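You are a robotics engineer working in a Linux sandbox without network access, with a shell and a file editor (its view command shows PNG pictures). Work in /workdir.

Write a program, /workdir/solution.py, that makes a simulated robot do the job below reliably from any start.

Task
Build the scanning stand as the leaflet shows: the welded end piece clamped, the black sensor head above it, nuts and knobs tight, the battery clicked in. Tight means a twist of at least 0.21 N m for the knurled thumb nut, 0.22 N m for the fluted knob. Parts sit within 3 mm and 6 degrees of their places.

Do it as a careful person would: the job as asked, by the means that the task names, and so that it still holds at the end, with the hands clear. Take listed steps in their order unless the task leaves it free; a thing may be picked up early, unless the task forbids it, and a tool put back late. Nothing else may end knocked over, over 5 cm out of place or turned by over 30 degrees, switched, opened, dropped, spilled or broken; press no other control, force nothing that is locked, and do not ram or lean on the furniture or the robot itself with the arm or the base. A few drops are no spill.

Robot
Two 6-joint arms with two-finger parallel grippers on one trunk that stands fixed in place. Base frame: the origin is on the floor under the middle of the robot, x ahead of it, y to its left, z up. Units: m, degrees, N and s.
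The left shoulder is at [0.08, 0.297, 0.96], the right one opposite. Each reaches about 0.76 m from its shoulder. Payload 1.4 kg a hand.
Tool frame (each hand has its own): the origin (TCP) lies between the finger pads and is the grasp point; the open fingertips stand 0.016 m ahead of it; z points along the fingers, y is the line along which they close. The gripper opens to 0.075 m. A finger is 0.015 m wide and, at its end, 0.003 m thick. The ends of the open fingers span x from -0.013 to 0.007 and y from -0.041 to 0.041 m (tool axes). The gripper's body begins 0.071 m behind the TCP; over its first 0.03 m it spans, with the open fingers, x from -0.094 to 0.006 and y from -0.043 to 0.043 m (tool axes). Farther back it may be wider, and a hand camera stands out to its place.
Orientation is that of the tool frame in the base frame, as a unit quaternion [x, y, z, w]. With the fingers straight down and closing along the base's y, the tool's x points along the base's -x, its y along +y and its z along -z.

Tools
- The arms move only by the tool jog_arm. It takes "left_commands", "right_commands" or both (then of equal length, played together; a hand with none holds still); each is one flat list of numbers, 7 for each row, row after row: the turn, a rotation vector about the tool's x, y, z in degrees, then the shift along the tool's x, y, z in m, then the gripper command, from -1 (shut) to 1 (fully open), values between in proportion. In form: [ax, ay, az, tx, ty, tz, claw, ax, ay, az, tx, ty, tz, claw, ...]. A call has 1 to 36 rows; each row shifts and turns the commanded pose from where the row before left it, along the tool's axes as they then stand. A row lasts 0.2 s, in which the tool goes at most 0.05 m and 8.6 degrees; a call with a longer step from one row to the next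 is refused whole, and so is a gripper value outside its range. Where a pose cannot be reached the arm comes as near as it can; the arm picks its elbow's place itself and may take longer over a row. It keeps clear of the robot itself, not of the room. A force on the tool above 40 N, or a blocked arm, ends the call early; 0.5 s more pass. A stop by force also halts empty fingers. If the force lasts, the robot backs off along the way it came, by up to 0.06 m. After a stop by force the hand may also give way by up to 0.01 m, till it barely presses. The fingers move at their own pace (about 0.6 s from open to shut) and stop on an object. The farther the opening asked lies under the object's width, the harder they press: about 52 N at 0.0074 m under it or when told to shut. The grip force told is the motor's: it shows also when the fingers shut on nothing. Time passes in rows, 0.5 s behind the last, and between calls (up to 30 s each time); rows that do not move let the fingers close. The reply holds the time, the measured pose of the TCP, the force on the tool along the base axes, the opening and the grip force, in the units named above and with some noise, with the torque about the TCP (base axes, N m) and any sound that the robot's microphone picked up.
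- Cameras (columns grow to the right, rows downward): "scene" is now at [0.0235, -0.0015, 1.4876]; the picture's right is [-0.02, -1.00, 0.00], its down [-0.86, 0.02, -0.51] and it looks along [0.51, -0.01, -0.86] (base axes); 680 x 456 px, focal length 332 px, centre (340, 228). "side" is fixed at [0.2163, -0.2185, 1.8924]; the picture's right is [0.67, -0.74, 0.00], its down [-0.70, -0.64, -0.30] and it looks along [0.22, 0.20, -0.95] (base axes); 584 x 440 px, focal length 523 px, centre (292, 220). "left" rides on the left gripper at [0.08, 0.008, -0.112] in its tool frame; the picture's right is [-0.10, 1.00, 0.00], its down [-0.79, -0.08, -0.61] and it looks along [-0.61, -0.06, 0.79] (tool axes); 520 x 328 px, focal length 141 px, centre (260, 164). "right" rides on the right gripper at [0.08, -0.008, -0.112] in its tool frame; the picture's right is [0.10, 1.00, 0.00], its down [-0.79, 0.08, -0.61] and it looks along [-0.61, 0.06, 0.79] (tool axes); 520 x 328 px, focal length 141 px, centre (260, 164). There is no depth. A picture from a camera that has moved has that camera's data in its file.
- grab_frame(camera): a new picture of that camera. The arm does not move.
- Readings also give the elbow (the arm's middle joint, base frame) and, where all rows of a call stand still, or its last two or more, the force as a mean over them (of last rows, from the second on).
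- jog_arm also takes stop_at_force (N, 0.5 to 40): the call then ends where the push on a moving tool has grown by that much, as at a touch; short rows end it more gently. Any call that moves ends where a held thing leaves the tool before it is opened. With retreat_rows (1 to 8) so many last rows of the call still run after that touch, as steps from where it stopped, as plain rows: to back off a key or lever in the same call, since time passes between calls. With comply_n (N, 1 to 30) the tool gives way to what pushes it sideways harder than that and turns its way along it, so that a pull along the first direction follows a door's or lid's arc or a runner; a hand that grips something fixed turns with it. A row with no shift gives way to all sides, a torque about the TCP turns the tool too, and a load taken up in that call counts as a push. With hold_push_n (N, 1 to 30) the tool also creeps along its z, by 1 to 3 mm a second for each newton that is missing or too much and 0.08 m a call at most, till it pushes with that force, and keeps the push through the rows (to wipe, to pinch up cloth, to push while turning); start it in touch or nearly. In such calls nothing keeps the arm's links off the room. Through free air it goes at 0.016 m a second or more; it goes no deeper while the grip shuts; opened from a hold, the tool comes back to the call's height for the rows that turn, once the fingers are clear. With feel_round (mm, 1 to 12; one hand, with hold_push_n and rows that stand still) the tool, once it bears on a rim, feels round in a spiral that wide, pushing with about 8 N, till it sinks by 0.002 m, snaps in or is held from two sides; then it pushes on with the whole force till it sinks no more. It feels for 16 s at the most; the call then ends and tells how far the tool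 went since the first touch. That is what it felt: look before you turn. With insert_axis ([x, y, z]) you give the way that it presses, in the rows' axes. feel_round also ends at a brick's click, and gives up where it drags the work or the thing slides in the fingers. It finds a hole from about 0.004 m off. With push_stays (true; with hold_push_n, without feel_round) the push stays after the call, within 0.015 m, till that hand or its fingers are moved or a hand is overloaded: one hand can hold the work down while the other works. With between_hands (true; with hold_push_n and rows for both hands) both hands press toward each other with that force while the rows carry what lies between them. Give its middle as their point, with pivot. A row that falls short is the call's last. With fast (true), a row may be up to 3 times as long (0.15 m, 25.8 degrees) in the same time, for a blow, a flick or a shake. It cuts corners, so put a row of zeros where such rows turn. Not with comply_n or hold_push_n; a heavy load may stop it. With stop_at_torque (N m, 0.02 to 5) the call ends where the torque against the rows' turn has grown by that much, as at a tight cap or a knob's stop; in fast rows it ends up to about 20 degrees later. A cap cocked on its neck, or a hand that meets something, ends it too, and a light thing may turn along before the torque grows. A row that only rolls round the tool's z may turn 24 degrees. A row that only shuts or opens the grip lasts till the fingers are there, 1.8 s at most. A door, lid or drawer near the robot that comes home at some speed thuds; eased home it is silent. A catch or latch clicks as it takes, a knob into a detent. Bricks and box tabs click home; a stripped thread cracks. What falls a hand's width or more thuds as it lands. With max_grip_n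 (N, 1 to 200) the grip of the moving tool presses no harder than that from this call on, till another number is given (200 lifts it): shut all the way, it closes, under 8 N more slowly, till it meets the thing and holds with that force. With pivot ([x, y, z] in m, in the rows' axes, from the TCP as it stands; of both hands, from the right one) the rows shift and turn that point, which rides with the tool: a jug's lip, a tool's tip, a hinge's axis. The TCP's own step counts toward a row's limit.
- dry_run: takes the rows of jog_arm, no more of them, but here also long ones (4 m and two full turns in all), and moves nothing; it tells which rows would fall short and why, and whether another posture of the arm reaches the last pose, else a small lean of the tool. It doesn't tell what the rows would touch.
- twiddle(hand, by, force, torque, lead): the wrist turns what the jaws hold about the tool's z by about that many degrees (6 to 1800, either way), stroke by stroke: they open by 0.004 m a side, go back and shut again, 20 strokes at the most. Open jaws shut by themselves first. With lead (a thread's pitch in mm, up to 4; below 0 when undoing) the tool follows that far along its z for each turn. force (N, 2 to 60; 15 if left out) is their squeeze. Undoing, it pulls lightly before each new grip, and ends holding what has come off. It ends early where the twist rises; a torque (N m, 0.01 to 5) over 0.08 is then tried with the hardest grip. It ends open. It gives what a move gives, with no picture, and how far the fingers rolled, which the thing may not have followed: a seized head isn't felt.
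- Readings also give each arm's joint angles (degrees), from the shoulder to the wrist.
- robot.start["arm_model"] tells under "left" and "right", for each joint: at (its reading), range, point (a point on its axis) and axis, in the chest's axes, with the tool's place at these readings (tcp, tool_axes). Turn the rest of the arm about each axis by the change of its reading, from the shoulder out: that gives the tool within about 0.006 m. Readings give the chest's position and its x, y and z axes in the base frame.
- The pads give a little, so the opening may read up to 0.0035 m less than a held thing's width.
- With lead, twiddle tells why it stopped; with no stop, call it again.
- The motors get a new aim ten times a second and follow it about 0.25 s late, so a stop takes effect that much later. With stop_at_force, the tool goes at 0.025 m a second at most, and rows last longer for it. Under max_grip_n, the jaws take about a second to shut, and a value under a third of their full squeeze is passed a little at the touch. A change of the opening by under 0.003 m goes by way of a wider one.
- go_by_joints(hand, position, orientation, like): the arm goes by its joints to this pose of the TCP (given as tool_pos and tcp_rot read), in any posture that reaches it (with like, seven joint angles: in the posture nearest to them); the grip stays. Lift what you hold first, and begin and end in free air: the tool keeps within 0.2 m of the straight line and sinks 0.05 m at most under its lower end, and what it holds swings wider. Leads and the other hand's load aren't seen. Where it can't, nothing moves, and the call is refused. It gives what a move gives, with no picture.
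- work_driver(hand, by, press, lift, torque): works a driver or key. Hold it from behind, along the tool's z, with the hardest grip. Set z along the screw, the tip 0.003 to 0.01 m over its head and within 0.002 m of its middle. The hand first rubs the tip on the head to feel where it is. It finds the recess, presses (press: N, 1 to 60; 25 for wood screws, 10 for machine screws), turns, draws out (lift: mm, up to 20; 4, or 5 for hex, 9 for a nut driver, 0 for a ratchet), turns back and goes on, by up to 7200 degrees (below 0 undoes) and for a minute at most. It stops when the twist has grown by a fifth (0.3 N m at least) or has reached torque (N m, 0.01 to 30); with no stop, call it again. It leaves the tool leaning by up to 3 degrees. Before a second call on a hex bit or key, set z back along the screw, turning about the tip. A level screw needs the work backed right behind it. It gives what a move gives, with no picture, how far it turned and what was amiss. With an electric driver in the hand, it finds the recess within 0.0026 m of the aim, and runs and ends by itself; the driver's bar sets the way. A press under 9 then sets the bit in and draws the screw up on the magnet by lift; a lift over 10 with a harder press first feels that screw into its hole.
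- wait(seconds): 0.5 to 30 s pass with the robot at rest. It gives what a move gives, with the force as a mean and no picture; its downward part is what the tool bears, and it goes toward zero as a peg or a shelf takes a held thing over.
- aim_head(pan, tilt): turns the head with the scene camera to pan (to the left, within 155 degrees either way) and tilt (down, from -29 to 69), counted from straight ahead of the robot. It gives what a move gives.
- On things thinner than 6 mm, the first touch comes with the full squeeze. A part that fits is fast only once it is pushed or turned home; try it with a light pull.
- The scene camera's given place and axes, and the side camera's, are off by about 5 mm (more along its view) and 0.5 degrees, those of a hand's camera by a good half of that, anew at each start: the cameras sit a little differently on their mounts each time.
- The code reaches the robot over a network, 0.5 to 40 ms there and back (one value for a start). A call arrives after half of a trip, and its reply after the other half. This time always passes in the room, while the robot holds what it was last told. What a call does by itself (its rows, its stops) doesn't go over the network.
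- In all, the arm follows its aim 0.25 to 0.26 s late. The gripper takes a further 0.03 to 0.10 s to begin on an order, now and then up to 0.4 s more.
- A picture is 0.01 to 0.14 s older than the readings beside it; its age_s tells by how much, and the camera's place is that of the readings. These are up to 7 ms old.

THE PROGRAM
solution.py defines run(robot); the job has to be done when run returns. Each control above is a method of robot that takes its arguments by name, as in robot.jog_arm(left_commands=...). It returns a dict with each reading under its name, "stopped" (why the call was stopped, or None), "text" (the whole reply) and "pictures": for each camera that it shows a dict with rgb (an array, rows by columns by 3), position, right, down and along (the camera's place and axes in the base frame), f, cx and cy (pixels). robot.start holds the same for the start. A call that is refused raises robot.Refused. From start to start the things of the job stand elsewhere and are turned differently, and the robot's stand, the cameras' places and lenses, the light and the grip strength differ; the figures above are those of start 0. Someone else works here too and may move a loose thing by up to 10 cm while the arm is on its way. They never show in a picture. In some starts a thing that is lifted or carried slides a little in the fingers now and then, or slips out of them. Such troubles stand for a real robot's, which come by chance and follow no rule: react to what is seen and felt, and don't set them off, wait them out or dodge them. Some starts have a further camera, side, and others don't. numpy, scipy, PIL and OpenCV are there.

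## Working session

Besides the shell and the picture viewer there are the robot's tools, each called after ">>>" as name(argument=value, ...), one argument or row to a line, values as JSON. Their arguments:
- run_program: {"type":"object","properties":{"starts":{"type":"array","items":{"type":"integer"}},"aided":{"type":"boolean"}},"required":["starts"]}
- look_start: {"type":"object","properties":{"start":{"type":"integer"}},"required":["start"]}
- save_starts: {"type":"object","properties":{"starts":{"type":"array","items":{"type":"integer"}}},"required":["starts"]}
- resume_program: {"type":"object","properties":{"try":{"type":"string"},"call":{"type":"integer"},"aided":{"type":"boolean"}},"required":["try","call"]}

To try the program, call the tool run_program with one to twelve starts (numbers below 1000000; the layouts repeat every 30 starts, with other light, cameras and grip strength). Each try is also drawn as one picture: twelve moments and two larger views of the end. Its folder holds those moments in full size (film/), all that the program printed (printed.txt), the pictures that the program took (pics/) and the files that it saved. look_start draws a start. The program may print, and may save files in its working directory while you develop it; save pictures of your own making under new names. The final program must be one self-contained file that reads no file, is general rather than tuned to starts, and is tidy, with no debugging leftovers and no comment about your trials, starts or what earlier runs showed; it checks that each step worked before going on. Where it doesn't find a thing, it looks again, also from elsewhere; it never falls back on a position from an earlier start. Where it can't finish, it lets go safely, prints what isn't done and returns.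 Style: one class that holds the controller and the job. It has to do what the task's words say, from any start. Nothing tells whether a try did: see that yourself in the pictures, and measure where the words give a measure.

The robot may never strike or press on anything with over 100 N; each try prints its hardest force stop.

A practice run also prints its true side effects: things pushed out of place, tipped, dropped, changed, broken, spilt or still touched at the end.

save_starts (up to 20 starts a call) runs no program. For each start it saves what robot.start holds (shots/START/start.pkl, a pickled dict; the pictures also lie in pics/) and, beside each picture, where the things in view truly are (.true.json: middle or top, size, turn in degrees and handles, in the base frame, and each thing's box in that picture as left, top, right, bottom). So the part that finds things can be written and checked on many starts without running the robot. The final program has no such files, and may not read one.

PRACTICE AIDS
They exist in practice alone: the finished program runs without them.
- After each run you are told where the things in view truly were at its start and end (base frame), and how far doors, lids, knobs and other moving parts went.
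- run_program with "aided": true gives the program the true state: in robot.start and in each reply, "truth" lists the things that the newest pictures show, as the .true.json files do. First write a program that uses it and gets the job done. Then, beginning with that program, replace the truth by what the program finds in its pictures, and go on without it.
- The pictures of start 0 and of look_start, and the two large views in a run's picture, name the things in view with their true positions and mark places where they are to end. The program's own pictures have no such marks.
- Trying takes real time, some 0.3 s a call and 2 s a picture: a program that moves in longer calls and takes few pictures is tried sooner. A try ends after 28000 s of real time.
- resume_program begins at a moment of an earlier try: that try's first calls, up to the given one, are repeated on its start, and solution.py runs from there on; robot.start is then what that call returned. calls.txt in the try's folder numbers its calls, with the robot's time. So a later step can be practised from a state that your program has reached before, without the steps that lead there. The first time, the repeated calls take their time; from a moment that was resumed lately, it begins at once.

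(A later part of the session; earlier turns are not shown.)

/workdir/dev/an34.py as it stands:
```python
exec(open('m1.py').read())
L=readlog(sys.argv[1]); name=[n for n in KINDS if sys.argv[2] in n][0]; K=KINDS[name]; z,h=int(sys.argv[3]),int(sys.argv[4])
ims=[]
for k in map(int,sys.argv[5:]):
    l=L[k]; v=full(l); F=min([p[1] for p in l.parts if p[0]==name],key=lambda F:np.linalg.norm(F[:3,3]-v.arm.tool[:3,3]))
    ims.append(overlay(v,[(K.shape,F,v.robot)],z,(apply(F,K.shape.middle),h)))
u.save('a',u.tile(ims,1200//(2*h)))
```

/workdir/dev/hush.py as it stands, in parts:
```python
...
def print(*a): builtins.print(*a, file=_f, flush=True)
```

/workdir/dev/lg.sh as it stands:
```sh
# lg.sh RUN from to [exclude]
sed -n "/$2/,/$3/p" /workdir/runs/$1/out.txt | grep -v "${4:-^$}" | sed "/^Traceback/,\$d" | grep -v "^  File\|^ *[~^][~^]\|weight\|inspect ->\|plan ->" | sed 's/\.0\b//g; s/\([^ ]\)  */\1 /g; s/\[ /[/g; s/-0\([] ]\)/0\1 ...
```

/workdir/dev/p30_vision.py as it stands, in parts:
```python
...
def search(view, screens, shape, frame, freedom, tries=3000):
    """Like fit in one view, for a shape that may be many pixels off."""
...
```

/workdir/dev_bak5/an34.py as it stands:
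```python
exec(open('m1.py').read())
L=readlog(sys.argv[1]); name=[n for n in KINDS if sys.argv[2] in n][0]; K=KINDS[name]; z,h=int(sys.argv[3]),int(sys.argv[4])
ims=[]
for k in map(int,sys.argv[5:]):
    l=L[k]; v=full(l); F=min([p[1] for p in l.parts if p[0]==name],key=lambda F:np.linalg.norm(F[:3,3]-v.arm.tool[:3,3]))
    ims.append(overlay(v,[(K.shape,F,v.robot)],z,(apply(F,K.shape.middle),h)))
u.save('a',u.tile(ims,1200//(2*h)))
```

```bash
cd /workdir/dev; for s in 4 10 21; do W=120 sh lg.sh 028_start$s "fit_part.*piece" "CHECK" "stops so\|look#\| b \[" | grep "hold\|sitt\|track" | tr -s ' '; done; OMP_NUM_THREADS=1 python3 an34.py 028_start27 piece 3 300 62 63 65 67
```

```text
 track -> found 0.62/282 amt [0.6 -0.1 -0.2 -1.1 -0.7 0]
 track -> found 0.61/281 amt [0 0 -0.6 -0.6 -0.2 0]
 place n311 t488 gap 55.6 force [0.2 1 -5.8] hold err [-1 0 -0.5 0 0.1 0]
 hold found 0.80/269 amt [-0.1 0 -0.4 0.9 0.3] > [-70.8 -333.1 -10.5 -0.6 1.1 91.6] -5.8
 hold found 0.71/270 amt [0.1 0.3 0.1 0.5 0.2] > [-1 2.6 31.6 0.6 0.1 0.2] -1.8
 hold found 0.70/271 amt [0.1 -0.6 0.3 0 -0.5] > [-0.1 0.8 17.9 -0.1 -0.2 0.2] -2.2
 hold found 0.74/251 amt [0.1 0.1 0.1 -0.4 0.3] > [-0.6 0 0.6 -0.1 -0.5 -0.4] 3
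 sitting welded end piece True score 0.79 found 0.73/268 [-0.8 0.2 0.6 -0.2 1.9 -0.5] true-mine [0 0 -0.3] yaw -90
 track -> found 0.83/284 amt [0.2 0.2 -0.9 -0.6 -0.2 0]
 track -> found 0.84/275 amt [0.2 -0.2 -0.2 0.4 0.2 -0.1]
 place n438 t604 gap 43.7 force [1.8 -0.6 -7.4] hold err [0.7 0 0.4 0 -0.2 0]
 hold found 0.82/252 amt [-0.2 -0.7 0.4 -0.1 -0.5] > [-124.1 -272.1 -11.5 -0.5 -1.5 -88.7] -7.4
 hold found 0.83/250 amt [0.1 0.1 0.2 0 0.5] > [1.5 0.6 30.9 0.5 -0.7 -0.5] -2.1
 hold found 0.83/250 amt [0 0 0.1 -0.1 0.1] > [0.5 0.8 20.5 0.5 -0.2 -0.2] -3.4
 hold found 0.85/242 amt [-0.1 -0.7 0.5 -0.9 0.1] > [0.7 1.2 0.3 0.8 -0.2 0.1] -0.5
 sitting welded end piece True score 0.89 found 0.87/263 [-0.8 1.3 -1.6 0.4 -1.9 -0.3] true-mine [0 0 -0.3] yaw -90
 track -> found 0.90/281 amt [-0.1 0.3 0.4 -0.5 -0.3 0]
 track -> found 0.88/260 amt [-0.1 -0.2 -0.4 -0.1 -1 -0.1]
 place n263 t418 gap 43.9 force [-1.2 0.5 -6.1] hold err [-1.4 0 -0.1 0 -0.4 0]
 hold found 0.87/221 amt [0 0.5 -0.4 0 0.1] > [-154.3 -433.4 -13.1 0.2 -1.3 10.7] -6.1
 hold found 0.87/221 amt [0 -0.2 -0.2 0 -0.6] > [-4.3 3.7 27.1 -0.1 0 1] -3.1
 hold found 0.86/222 amt [0 0.2 0 0 -0.4] > [-1.5 2.4 18.2 0.4 0.2 0.4] -3
 hold found 0.87/210 amt [0 0.2 -0.3 -0.1 0.3] > [0.7 -0.9 0.3 -0.2 -0.4 0.2] 0.6
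 sitting welded end piece True score 0.96 found 0.90/261 [0 0.2 0.6 -0.3 -0.1 -0.2] true-mine [0 0 -0.3] yaw -90
```

View /workdir/v/a.png

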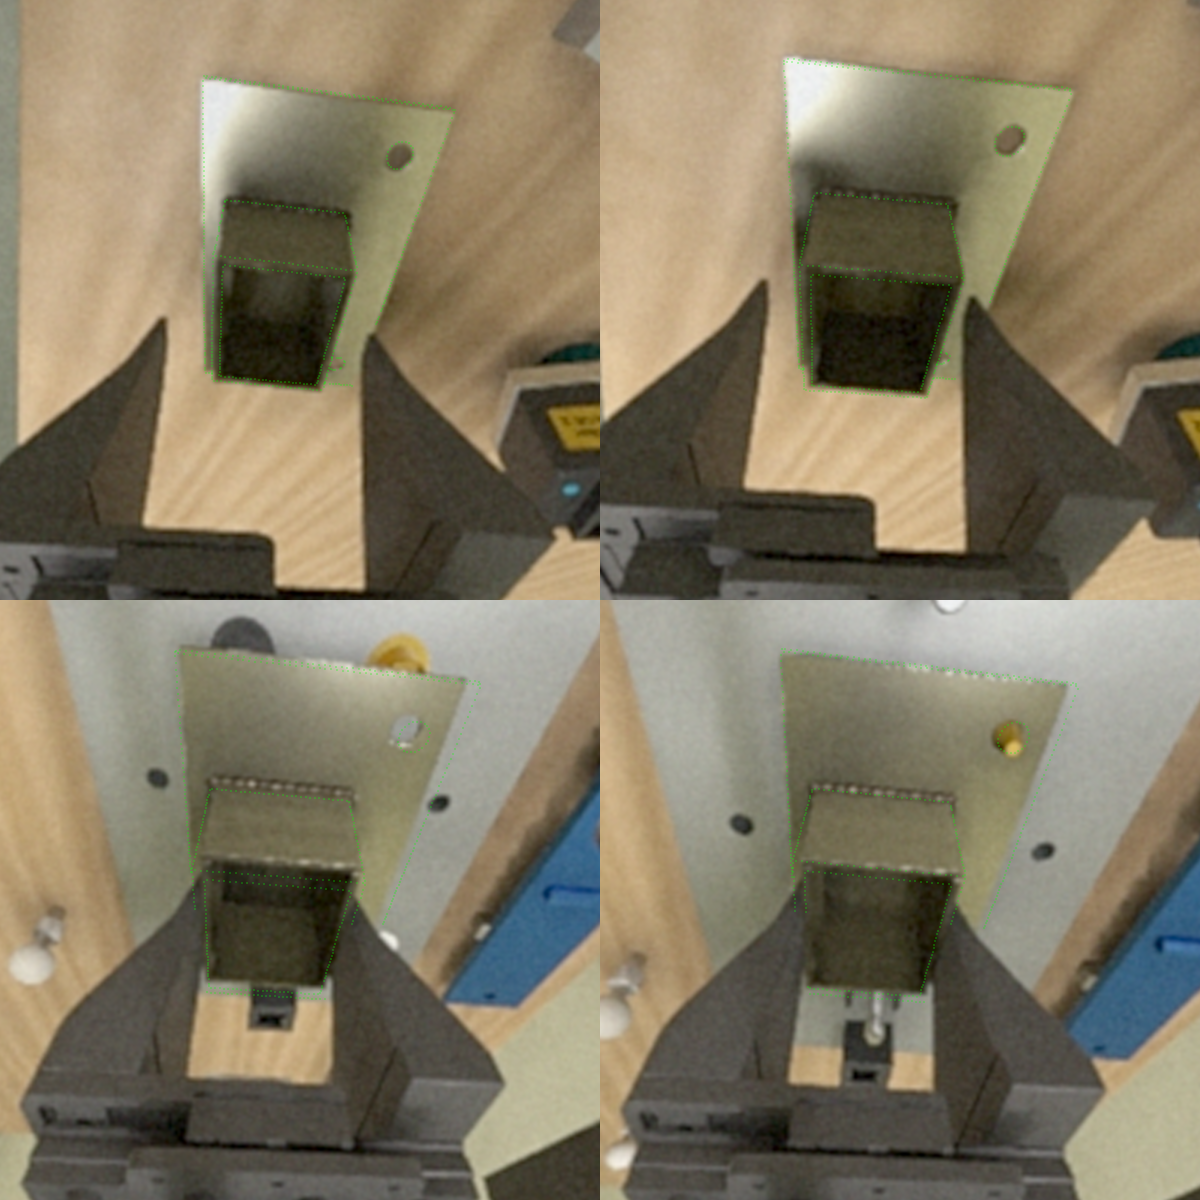

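```bash
cd /workdir/dev; cat > an44.py <<'E'
import re,glob,sys,numpy as np
for f in sorted(sum([glob.glob(f'../runs/{r}*/out.txt') for r in sys.argv[1:]],[])):
    name='';A=[];S=[]
    for l in open(f):
        m=re.match(r'\s*pick n\d+ t(\d+) (.*?) (left|right)',l)
        if m: name=m[2].split()[-1]; k=0
        m=re.search(r'look#(\d+)',l)
        if m: look=m[1]
        m=re.match(r'\s*hold found ([\d.]+)/(\d+) amt \[(.*?)\]',l)
        if m:
            a=np.array(m[3].split(),float)*[1.5,.5,.6,2,.5]*(1 if k<2 else .5); k+=1
            if abs(a[0])>1.2 or abs(a[3])>3.5 or float(m[1])<.5: A.append(f'{name}#{look}/{k} f{m[1]} {a[0]:.1f}mm {a[3]:.0f}deg')
        m=re.match(r'\s*sitting (.*) (True|False) score (\S+) found ([\d.]+)/(\d+) \[(.*?)\]',l)
        if m:
            a=np.array(m[6].split(),float); S.append(f'{m[1].split()[-1][:4]}{"" if m[2]=="True" else "!"} {float(m[3]):.1f} {np.linalg.norm(a[:3]):.1f}')
    print(f.split('/')[2],'; '.join(A)); print('     ',', '.join(S))
E
python3 an44.py 022 026 028
```

```text
022_start1 piece#65/7 f0.47 0.2mm -1deg
      
022_start8 button#19/1 f0.94 -2.7mm -0deg
      
022_start9 
      
026_start1 target#51/1 f0.96 -1.7mm 1deg; post#67/1 f0.91 -1.2mm -1deg
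      
028_start1 head#59/1 f0.67 -2.0mm -1deg
      post 0.9 1.1, post! 1.1 3.0, post 1.0 0.6, brid 1.6 0.6, head! 0.7 3.7, head! 0.9 5.0, batt 0.7 1.5, knob 1.3 1.8
028_start10 
      butt 1.5 0.6, butt 1.3 0.7, butt 1.4 1.4, pin 0.8 1.0, pin 0.6 1.0, piec 0.9 2.2
028_start12 bridge#32/1 f0.37 1.2mm 1deg; bridge#33/2 f0.44 -0.0mm 1deg; bridge#34/3 f0.37 -0.1mm 0deg; bridge#35/4 f0.32 0.2mm -1deg
      post 0.1 1.9, brid! -0.4 4.6, head! -0.4 5.3, knob! -0.1 1.8, knob! -0.8 2.5
028_start15 post#28/1 f0.93 -1.8mm -0deg; bridge#37/1 f0.44 -1.4mm 0deg; bridge#38/2 f0.43 0.0mm 0deg; bridge#39/3 f0.42 0.1mm 0deg; bridge#40/4 f0.95 1.9mm 0deg; head#47/1 f0.67 1.4mm 2deg; battery#73/1 f0.86 0.9mm -5deg
      post 0.9 2.5, post 0.9 0.9, brid 1.4 0.7, batt 0.4 0.6, knob 1.4 3.0
028_start21 button#19/1 f0.85 -0.3mm -4deg
      butt 1.4 0.6, butt 1.4 1.7, butt 1.3 0.7, pin 0.9 0.6, pin 0.8 0.8, piec 1.0 0.6, clam 1.1 2.2, clam 1.2 1.9
028_start24 
      butt 1.5 1.0
028_start27 button#19/1 f0.78 -2.2mm -1deg; piece#65/2 f0.65 2.1mm -3deg
      butt 1.4 1.3, butt 1.1 0.8, butt 1.5 0.7, pin 1.0 0.5, pin 1.0 0.2
028_start3 
      butt 1.1 0.4
028_start4 
      butt 1.4 0.2, butt 1.4 0.6, butt 1.4 0.3, pin 0.9 0.5, pin 0.7 0.7, piec 0.8 1.0, clam 1.2 0.9
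028_start9 bridge#35/4 f0.44 -0.4mm -1deg; bridge#46/4 f0.47 -0.5mm 0deg; knob#82/2 f1.00 -0.4mm 5deg
      post 1.0 1.3, brid! -0.8 2.7, head! -0.3 2.4, knob! -0.1 0.9, knob! -0.6 0.6
```

```bash
cd /workdir/dev; W=150 sh lg.sh 028_start3 "survey" "OVER" "stops so\|look#\| b \[\|hook\|sink\|scene" | tr -s ' ' | head -70
```

```text
survey n53 t110 rest button
 inspect n60 t121 rest button
 RAISED inspect LookupError('the rest button is not where it was') 
 inspect n80 t162 rest button
 RAISED inspect LookupError('the rest button is not where it was') 
 RAISED survey LookupError('a rest button is nowhere to be seen') 
recover n152 t294 
survey n155 t298 rest button
 inspect n178 t337 rest button
 RAISED inspect LookupError('the rest button is not where it was') 
 inspect n223 t420 rest button
 measured rest button [145.4 139.4 26.9 2.9 179.3 -0.2] 2.1 true-mine [0.4 -0.4 1] yaw 79
CHECKPOINT 232 real 433 cpu 89
fit_part n232 t457 rest button 0
 inspect n232 t457 rest button
 measured rest button [145.4 139.5 27.4 -6.5 179 -1.1] 2 true-mine [0.4 -0.4 0.5] yaw 79
 plan n238 t467 rest button target[27 -50 8 0 0 0] seat 0
 pick n238 t467 rest button left grip[10.6 0 9.8 0 -45 0] -> [-80 136.1 31.9 -61.5 -80.2 -80.2] seat None q[-44 66.4 -19.8 -18.5 38.7 -29.9]
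 track -> found 0.86/101 amt [0.7 -0.5 0.4 0 0 0]
 track -> found 0.82/76 amt [0.3 -0.1 0 0 0.1 0]
 place n248 t491 gap 18.5 force [0 -0.8 -2.5] hold err [-1.2 0 -1.1 0 -0.2 0]
 hold found 0.93/57 amt [0 -0.4 0 0.3 0] > [227.1 1.7 16.7 -84.9 -38.2 38] -2.5
 hold found 0.81/59 amt [0.2 -0.5 -0.1 -0.2 0] > [-0.3 0.2 11.8 -0.7 0 0.2] 1.4
 release n255 t503 left
 inspect n258 t506 rest button
 measured rest button [-81.6 165.2 9 -64.8 71.3 65.4] 2.1 true-mine [1.3 13.9 0.8] yaw -6
 plan n264 t517 rest button target[27 -50 8 0 0 0] seat 0
 pick n264 t517 rest button left grip[9.2 0 33.6 0 -135 0] -> [-80 -75 22 0 0 60] seat None q[-29.8 65.8 -24.6 -40.6 -45.5 90]
 track -> found 0.90/42 amt [-0.1 -0.4 0.4 0 0 0.2]
 RAISED track RuntimeError('the rest button has been moved') 
recover n269 t538 
CHECKPOINT 273 real 521 cpu 118
fit_part n273 t544 rest button 0
 survey n273 t544 rest button
 inspect n276 t550 rest button
 measured rest button [-81.2 164.9 9.5 -66.1 69.6 65] 0 true-mine [1.1 14.3 0.3] yaw -6
 inspect n282 t560 rest button
 measured rest button [-77.5 206.6 9.8 73.3 66.6 -73.3] 1.8 true-mine [-0.2 0.3 0.2] yaw -6
 plan n288 t571 rest button target[27 -50 8 0 0 0] seat 0
 pick n288 t571 rest button left grip[11.5 0 22 0 -90 0] -> [-80 61.1 31.9 -69.3 -69.3 -69.3] seat None q[-37.5 46.3 -3.7 -42.1 -0.7 -52.3]
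 track -> found 0.91/65 amt [0 0.1 -0.3 0 0 -0.2]
 track -> found 0.96/70 amt [0.1 0 -0.1 0 0 -0.4]
 place n296 t589 gap 18.7 force [-1.1 -0.4 -2.7] hold err [0.3 0 -0.7 0 0 0]
 hold found 0.78/49 amt [-0.1 -0.1 0 0 0] > [3.7 145.8 0.8 -22.1 1.5 171.8] -2.7
 hold found 0.80/49 amt [-0.1 -0.5 0 -0.2 0] > [-0.5 -1.1 14.2 -0.8 0.1 0.1] -1.5
 release n304 t603 left
 inspect n307 t606 rest button
 measured rest button [-76.7 61.2 31.3 -70.2 67.9 71] 2.1 true-mine [0.2 -0.1 0.6] yaw -180
 plan n313 t613 rest button target[27 -50 8 0 0 0] seat 0
 pick n313 t613 rest button left grip[-10.6 0 32.2 0 135 0] -> [27 -50 8 0 0 -90] seat 0 q[-29.5 60.8 -24.2 -62.7 -38.6 -50.7]
 track -> found 0.99/75 amt [0 -0.3 -0.4 0 0 -0.3]
 track -> found 0.82/76 amt [0 0.3 -0.1 0 0 -0.4]
 place n323 t630 gap 18.3 force [1.2 -0.5 -2.7] hold err [1.3 0 -0.8 0 0 0]
 hold found 0.95/58 amt [0.1 0 0 0.7 0] > [-105 111.8 46.1 0.6 -127.4 -126.5] -2.7
 hold found 0.90/58 amt [0 -0.5 0 -0.4 0] > [-2.6 -1.9 27.2 -0.7 0 -0.4] 0.2
 insert n328 t642 left [27 -50 8 0 0 -90]
 hold found 0.93/58 amt [0.1 0.3 -0.1 0.2 0] > [4.6 1 21.9 4.6 -8.1 0.4] -0.7
 hold found 1.00/17 amt [0.1 0 0 0.1 0] > [0.1 -1.2 -0.1 0.4 -0.7 -0.3] 3.7
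 release n342 t654 left
 confirm n345 t657 left rest button
 sitting rest button True score 1.15 found 0.96/45 [0.2 -0.3 -0.1 1 -0.4 0] true-mine [0 0 0.1] yaw 4
OVER 657.3
```

```bash
cd /workdir/dev && wc -l p*.py && cat build.sh
```

```text
    93 p10_geom.py
    93 p20_shapes.py
   209 p30_vision.py
   204 p40_arm.py
   180 p50_parts.py
   190 p60_spot.py
   242 p70_motion.py
   119 p80_calib.py
   160 p81_find.py
    98 p82_plan.py
   119 p83_handle.py
    84 p84_insert.py
    70 p85_screw.py
   131 p86_fetch.py
    90 p87_job.py
    11 pl.py
  2093 total
cd /workdir/dev; if [ -z "$1" ]; then cat p[0-9]*.py > ../solution.py; else cat p[0-9]*.py dbg.py "$@" > ../solution.py; fi; python3 -m py_compile ../solution.py
```

```bash
cd /workdir/dev && cat p10_geom.py p20_shapes.py p50_parts.py
```

```text
"""Builds the scanning stand with two arms, guided by the head and hand cameras.

Poses are 4 x 4 matrices in metres, shapes are written in millimetres, angles in degrees.
"""
from contextlib import suppress
from functools import cache
from types import SimpleNamespace as Record

import cv2
import numpy as np
from scipy.sparse.csgraph import dijkstra
from scipy.spatial import ConvexHull
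from scipy.spatial.transform import Rotation

MM = 0.001
X, Y, Z = np.eye(3)
ORIGIN = np.eye(4)
SIDES = (1, -1)


# ------------------------------------------------------------------ poses

def unit(v):
    return v / np.maximum(np.linalg.norm(v, axis=-1, keepdims=True), 1e-12)


def pose(shift=(0, 0, 0), turn=(0, 0, 0)):
    """The pose, or stack of poses, with this shift and this rotation vector."""
    shift, turn = np.broadcast_arrays(np.asarray(shift, float), np.asarray(turn, float))
    out = np.zeros(shift.shape[:-1] + (4, 4))
    turned = Rotation.from_rotvec(np.radians(turn.reshape(-1, 3)))
    out[..., :3, :3] = turned.as_matrix().reshape(shift.shape + (3,))
    out[..., :3, 3] = shift
    out[..., 3, 3] = 1
    return out


def spin(axis, degrees):
    """The turn, or stack of turns, about this unit axis."""
    cross, turn = np.zeros((4, 4)), np.radians(degrees)[..., None, None]
    cross[:3, :3] = (0, -axis[2], axis[1]), (axis[2], 0, -axis[0]), (-axis[1], axis[0], 0)
    return ORIGIN + np.sin(turn) * cross + (1 - np.cos(turn)) * (cross @ cross)


def small_motion(six):
    return pose(six[..., :3], six[..., 3:])


def inverse(frame):
    out = np.zeros_like(frame)
    out[..., :3, :3] = np.swapaxes(frame[..., :3, :3], -1, -2)
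    out[..., :3, 3] = -np.einsum('...ij,...j->...i', out[..., :3, :3], frame[..., :3, 3])
    out[..., 3, 3] = 1
    return out


def apply(frame, points):
    """Points of a frame in its parent's axes; a stack of frames gives a stack of point sets."""
    turned = points @ np.swapaxes(frame[..., :3, :3], -1, -2)
    return turned + (frame[..., None, :3, 3] if np.ndim(points) > 1 else frame[..., :3, 3])


def shifted(frame, shift):
    out = frame.copy()
    out[..., :3, 3] += shift
    return out


def about(point, motion):
    """The motion, taken about this point."""
    return pose(point) @ motion @ pose(-np.asarray(point))


def turn_between(start, end):
    """The rotation vector, in the parent's axes, that turns start into end."""
    return Rotation.from_matrix(end[:3, :3] @ start[:3, :3].T).as_rotvec(degrees=True)


def between(start, end, shares):
    """Poses on the straight way from start to end."""
    out = pose(turn=np.outer(shares, turn_between(start, end))) @ start
    out[:, :3, 3] = start[:3, 3] + np.outer(shares, end[:3, 3] - start[:3, 3])
    return out


def angle(a, b):
    return np.degrees(np.arccos(np.clip(np.sum(unit(a) * unit(b), -1), -1, 1)))


def heading(v):
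    return np.degrees(np.arctan2(v[..., 1], v[..., 0]))


# ----------------------------------------------------------------- shapes
# A shape is a set of convex solids and a table of edge samples. Each sample holds its place,
# its tangent, the normals of the two faces that meet there, and the length that it stands for.

def edge_samples(start, end, normal_a, normal_b, step=1.5):
    length = np.linalg.norm(end - start)
    count = max(1, round(length / step))
    places = start + np.outer((np.arange(count) + 0.5) / count, end - start)
    rest = np.r_[(end - start) / length, normal_a, normal_b, length / count * MM]
    return np.c_[places * MM, np.tile(rest, (count, 1))]


def solid(points, step=1.5):
    """The convex solid round these points."""
    points = np.asarray(points, float)
    hull = ConvexHull(points)
    normals, edges = hull.equations[:, :3], []
    for face, (corners, neighbours) in enumerate(zip(hull.simplices, hull.neighbors)):
        for k, other in enumerate(neighbours):
            if other > face and normals[face] @ normals[other] < 0.9999:
                ends = points[np.delete(corners, k)]
                edges.append(edge_samples(*ends, normals[face], normals[other], step))
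    planes = np.unique(hull.equations.round(5), axis=0) * [1, 1, 1, MM]
    corners = points[hull.vertices] * MM
    one = Record(corners=corners, planes=planes, colour=None, half=np.ptp(corners, axis=0) / 2,
                 middle=(corners.min(0) + corners.max(0)) / 2, round=len(corners) > 30)
    return Record(edges=np.vstack(edges), solids=[one])


def corners_of(xs, ys, zs):
    return np.stack(np.meshgrid(xs, ys, zs, indexing='ij'), -1).reshape(-1, 3).astype(float)


def box(length, width, low, high, x=0, y=0, step=1.5):
    xs, ys = (x - length / 2, x + length / 2), (y - width / 2, y + width / 2)
    return solid(corners_of(xs, ys, (low, high)), step)


def rim(radius, z, x=0, y=0, count=24):
    turns = np.arange(count) * 2 * np.pi / count
    radius = radius * 2 / (1 + np.cos(np.pi / count))
    return np.c_[x + radius * np.cos(turns), y + radius * np.sin(turns), np.full(count, z)]


def lathed(*profile, x=0, y=0):
    """The round solid through these (radius, height) pairs."""
    return solid(np.vstack([rim(radius, z, x, y, 32) for radius, z in profile]))


def ball(radius, z):
    slopes = np.radians(np.linspace(-82, 82, 12))
    return lathed(*zip(radius * np.cos(slopes), z + radius * np.sin(slopes)))


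def drawn(points, normal=Z, closed=True):
    """A line on a face: the rim of a hole or the border of a marking."""
    points = np.asarray(points, float)
    ends = np.roll(points, -1, 0) if closed else points[1:]
    edges = [edge_samples(a, b, normal, normal) for a, b in zip(points, ends)]
    return Record(edges=np.vstack(edges), solids=[])


def circle(radius, z, x=0, y=0, normal=Z):
    return drawn(rim(radius, z, x, y), normal)


def window(length, width, z, x=0, y=0):
    signs = np.array([(1, 1), (1, -1), (-1, -1), (-1, 1)])
    return drawn(np.c_[signs * (length / 2, width / 2) + (x, y), np.full(4, z)])


def painted(colour, *pieces):
    shape = joined(*pieces)
    shape.solids = [Record(**{**vars(one), 'colour': colour}) for one in shape.solids]
    return shape


def joined(*pieces):
    shape = Record(edges=np.vstack([piece.edges for piece in pieces]),
                   solids=[one for piece in pieces for one in piece.solids])
    shape.points = np.vstack([one.corners for one in shape.solids] or [shape.edges[:, :3]])
    shape.middle = (shape.points.min(0) + shape.points.max(0)) / 2
    shape.radius = np.linalg.norm(shape.points - shape.middle, axis=1).max()
    shape.marks = shape.edges[::len(shape.edges) // 100 + 1, :3]
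    return shape


def moved(shape, frame):
    directions = (shape.edges[:, 3:12].reshape(-1, 3) @ frame[:3, :3].T).reshape(-1, 9)
    return Record(edges=np.c_[apply(frame, shape.edges[:, :3]), directions, shape.edges[:, 12]],
                  solids=[solid(apply(frame, one.corners) / MM).solids[0] for one in shape.solids])


# ------------------------------------------------------------------- kit
# The bench's axes have their origin on the table top under the middle of the base plate.

DECK = 22
BLACK_RINGS = [(27, -50), (27, 50), (-27, 0)]
YELLOW_RINGS = [(-27, -50), (-27, 50)]
WHITE_RINGS = [(62, -100), (-62, 100)]
SPARE_HOLES = [(62, 0), (-62, 0), (62, 100), (-62, -100)]
HOLES = np.array([(*at, 0) for at in BLACK_RINGS + YELLOW_RINGS + WHITE_RINGS + SPARE_HOLES]) * MM

PLATE = joined(
    box(180, 340, 0.5, DECK, step=3),
    *[circle(11.45, DECK, *at) for at in BLACK_RINGS + YELLOW_RINGS + WHITE_RINGS],
    *[circle(5.1, DECK, *at) for at in YELLOW_RINGS + WHITE_RINGS + SPARE_HOLES],
    *[painted('black', box(31.2, 31.2, DECK, 52, y=148 * s), window(18.5, 18.5, 52, y=148 * s),
              *[box(3.8, 13.3, DECK, 29.5, x, 103 * s) for x in (13.8, -13.8)]) for s in SIDES],
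    *[lathed((3.8, DECK), (3.8, 64), y=84 * s) for s in SIDES])
TABLE = joined(box(712, 1280, -40, 0, x=124, step=99))
LEAFLET = joined(box(2, 420, 0, 297, x=1, step=3))
RACKS = joined(
    box(88.5, 184, 0, 20, -121, 310, step=3),
    box(95, 12, 0, 16.5, 7.5, 371.5), box(95, 12, 0, 16.5, 7.5, 392),
    box(38, 102, 0, 4, 113, 318), *[box(28.5, 28.5, 4, 27, 113, 318 + 32 * s) for s in SIDES],
    box(12, 180, 0, 4, -156), *[box(70, 12, 0, 14, -156, 90 * s) for s in SIDES])
POST_RACK = pose([(113 * MM, (318 + 32 * s) * MM, 4 * MM) for s in SIDES])
BRIDGE_RACK = pose((-156 * MM, 0, 14 * MM), 90 * Z)

# What has the colour of a part on the plate and the racks without being one.
MARKS = joined(
    *[lathed((11.5, DECK - 1), (11.5, DECK), x=x, y=y)
      for x, y in BLACK_RINGS + YELLOW_RINGS + WHITE_RINGS],
    *[lathed((5.5, DECK - 1), (5.5, DECK), x=x, y=y)
      for x, y in SPARE_HOLES + [(x, y) for x in (-76, 76) for y in (-156, 156)]
      + [(x, y) for x in (-145, -97) for y in (239, 287, 335, 383)]],
    *[piece for s in SIDES for piece in (box(31.5, 31.5, DECK, 52, y=148 * s),
                                         box(32, 13.5, DECK, 29.5, y=103 * s))],
    box(95, 9, 0, 16.5, 7.5, 382))


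def grips(height, width, ways=(0,), xs=(0,), y=0, bite=8, cost=0.0, tilts=range(-63, 73, 9)):
    """Grips at these points of a part, which the fingertips pass by the bite.

    The hand leans by each of the tilts toward each of the ways.
    """
    return [Record(width=width * MM, cost=cost, point=np.array([x, y, height]) * MM,
                   tool=pose(np.array([x, y, height]) * MM, way * Z) @ spin(Y, 180 - tilt)
                   @ pose((MM, 0, (bite - 16) * MM)))
            for x in xs for way in ways for tilt in tilts]


def collar_grips(width):
    """Grips on the collar of a peg that stands, lies, or stands on its head."""
    return (grips(25, width, bite=6.5)
            + grips(23, width, bite=2, cost=0.3, tilts=(-54, -45, -36, 36, 45, 54))
            + grips(21, width, bite=4.5, cost=0.3, tilts=(-105, -90, -75, 75, 90, 105, 180))
            + grips(19, width, bite=2, cost=0.3, tilts=(-144, -135, -126, 126, 135, 144)))


def skin_of(shape, step=1.2 * MM):
    """Points all over the surface of a shape."""
    low, high = shape.points.min(0), shape.points.max(0)
    points = corners_of(*[np.arange(a + 1e-4, b, step) for a, b in zip(low, high)])
    outside = np.min([(points @ one.planes[:, :3].T + one.planes[:, 3]).max(1)
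                      for one in shape.solids], 0)
    return np.r_[points[(outside < 0) & (outside > -step)], shape.edges[:, :3]]


def pinch(skin, tool):
    """The grip that the fingers get on this surface from this pose, if it is a firm one."""
    points = apply(inverse(tool), skin)
    least = np.interp(-points[:, 2], -FINGER[:, 0] * MM, FINGER[:, 1] * MM)
    inside = np.min([points[:, 0] - least, 6.5 * MM - points[:, 0], 0.016 - points[:, 2]], 0)
    inner, outer = points[inside > 2.5 * MM], points[inside > -MM]
    if len(inner) < 10:
        return None
    ends = np.array([inner[s * inner[:, 1] > (s * inner[:, 1]).max() - MM].mean(0) for s in SIDES])
    width, middle, skew = np.ptp(outer[:, 1]), ends.mean(0), angle(ends[0] - ends[1], Y)
    wedge = (width - np.ptp(inner[:, 1])) / MM
    if not 0.01 < width < 0.062 or skew > 25 or wedge > 1.5:
        return None
    return Record(width=width, cost=1 + skew / 15 + wedge + abs(middle[2] - 0.005) / 0.01,
                  point=apply(tool, middle), tool=tool @ pose(middle[1] * Y))


def entry(depth, lean=0, tip=(0, 0, 0), ways=range(0, 360, 30), thread=0):
    """How a part enters its seat: its tip meets the mouth at this depth above its end place.

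    It is stroked over the mouth along one of the ways, leaning so that its low edge catches:
    forward for a peg, backward for a hole.
    """
    return Record(depth=depth * MM, lean=lean, tip=np.array(tip) * MM, thread=thread * MM,
                  ways=spin(Z, np.array(ways))[:, :3, 0])


def kind(shape, folds, weight, seats, entry, grips, rests=(0 * Y,)):
    """A sort of part.

    It looks alike so many times in a turn, and comes to rest tipped by the given rotation vectors.
    """
    tipped = pose(turn=rests)
    grips = [grip for grip in grips
             for balls in [hand_balls(0, round(grip.width / MM) + 8)]
             if room(apply(grip.tool, balls[:, :3]), balls[:, 3], [(shape, ORIGIN)]) > 0]
    return Record(shape=shape, twins=spin(Z, np.arange(folds) * 360 / folds), round=folds == ROUND,
                  colour=next(one.colour for one in shape.solids if one.colour), grips=grips,
                  rests=shifted(tipped, -apply(tipped, shape.points).min(1) * Z), weight=weight,
                  seats=[pose(np.array(seat[:3]) * MM, seat[3] * Z) for seat in seats],
                  **vars(entry))


ROUND = 24
PEG_FOOT = DECK - 14
STEM = lathed((4.8, 0), (4.8, 14))
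BOTH_WAYS, ACROSS, DIAGONALS = (0, 180), (90, 270), (45, 135, 225, 315)
PEGS = ('rest button', 'locating pin', 'reference target')
CARRIERS = ('sensor bridge', 'black sensor head')

# The parts in the leaflet's order.
KINDS = {
    'rest button': kind(
        joined(STEM, painted('black', lathed((9.85, 14.2), (9.85, 27.8)))),
        ROUND, 0.4, [(*at, PEG_FOOT, 0) for at in BLACK_RINGS], entry(14, 9),
        collar_grips(20), (0 * Y, 90 * Y, 70 * Y, 180 * Y)),
    'locating pin': kind(
        painted('brass', STEM, lathed((7.9, 14.2), (7.9, 27.6)),
                lathed((3.9, 27.6), (3.9, 34), (1.8, 41))),
        ROUND, 0.4, [(*at, PEG_FOOT, 0) for at in YELLOW_RINGS], entry(14, 9),
        collar_grips(16), (0 * Y, 90 * Y)),
    'welded end piece': kind(
        painted('olive', box(130, 80, 0, 2.8), *[circle(4.4, 2.8, 50 * s, -27) for s in SIDES],
                box(56, 45, 2.8, 42.6, y=9.5), window(50, 39, 42.6, y=9.5)),
        1, 4.2, [(0, 0, 36, -90)], entry(13, tip=(0, -27, 0)),
        grips(28, 45, BOTH_WAYS, y=9.5, bite=12) + grips(28, 56, ACROSS, y=9.5, bite=12, cost=0.5)),
    'strap clamp': kind(
        painted('red', box(10, 22, 0, 16.8, x=-22), circle(4.5, 27, -3),
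                solid(np.r_[corners_of((-27, 16), (-11, 11), (16.8, 27)),
                            corners_of((27,), (-8.9, 8.9), (16.8, 22.5))])),
        1, 1, [(0, -81, DECK, 90), (0, 81, DECK, -90)], entry(25, -8, (-3, 0, 17)),
        grips(22, 22, BOTH_WAYS, (-8,)) + grips(25, 22, BOTH_WAYS, (-8,), bite=6, cost=0.3),
        (21 * Y, 0 * Y, 90 * X, -90 * X, 180 * X)),
    'knurled thumb nut': kind(
        painted('brass', lathed((10.5, 0), (10.5, 5.3)), lathed((13.7, 5.3), (13.7, 16)),
                circle(4.15, 16)),
        ROUND, 0.6, [(0, -84, 49, 0), (0, 84, 49, 0)], entry(7.5, -8, thread=7.5),
        grips(11, 27) + grips(11, 27, bite=5, cost=0.3), (0 * Y, 90 * Y)),
    'reference target': kind(
        joined(STEM, lathed((4.2, 26), (4.2, 34)),
               painted('white', lathed((7.8, 14.3), (7.8, 26)), ball(12, 44))),
        ROUND, 0.4, [(*at, PEG_FOOT, 0) for at in WHITE_RINGS], entry(14, 9),
        grips(44, 24, tilts=range(-135, 136, 9)), (0 * Y, 81 * Y, 48 * Y)),
    'square post': kind(
        joined(painted('steel', box(18, 18, 0, 152)), lathed((3.8, 152), (3.8, 173))),
        4, 1.5, [(0, -148, DECK, 0), (0, 148, DECK, 0)], entry(30, 5, ways=DIAGONALS),
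        grips(135, 18, bite=16) + grips(100, 18, bite=16), (0 * Y, 90 * Y)),
    'sensor bridge': kind(
        painted('blue', box(324, 56, 0, 8, step=3), circle(18, 8),
                *[joined(box(4.2, 40, 8, 16, 44 * s), circle(4.3, 8, 148 * s)) for s in SIDES]),
        2, 3.7, [(0, 0, 174, 90)], entry(21, -8, ways=ACROSS),
        grips(4, 56, bite=12) + grips(6, 56, bite=5, cost=1)
        + grips(4, 56, xs=(-25, 25), bite=12, cost=3)
        + grips(15, 4, (90,), (-44, 44), bite=1.5, cost=3.5)),
    'fluted knob': kind(
        painted('black', lathed((8.4, 0), (8.4, 7.7)),
                lathed((16.5, 7.7), (16.5, 18), (11.5, 20.2), (3, 22))),
        ROUND, 0.3, [(0, -148, 182, 0), (0, 148, 182, 0)], entry(6, -8, thread=7),
        grips(13, 33, bite=9) + grips(13, 33, bite=5, cost=0.3), (0 * Y, 38 * Y, 180 * Y)),
    'black sensor head': kind(
        joined(lathed((15, 0), (15, 22)), box(80, 50, 22, 26),
               painted('black', box(79, 49.5, 26, 72), box(51.2, 39.4, 72, 80.5),
                       window(45.2, 33, 80.5))),
        2, 3, [(0, 0, 160, 90)], entry(22),
        grips(55, 50, bite=14) + grips(65, 50, bite=9, cost=0.5)
        + grips(62, 50, xs=(-20, 20), bite=14, cost=2) + grips(82, 51, (90,), bite=4, cost=4)),
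    'battery': kind(
        painted('orange', box(43.6, 31.6, 0, 28)),
        2, 0.6, [(0, 0, 234.5, 90)], entry(6, 5, ways=DIAGONALS),
        grips(21, 32) + grips(21, 44, (90,))),
}
```

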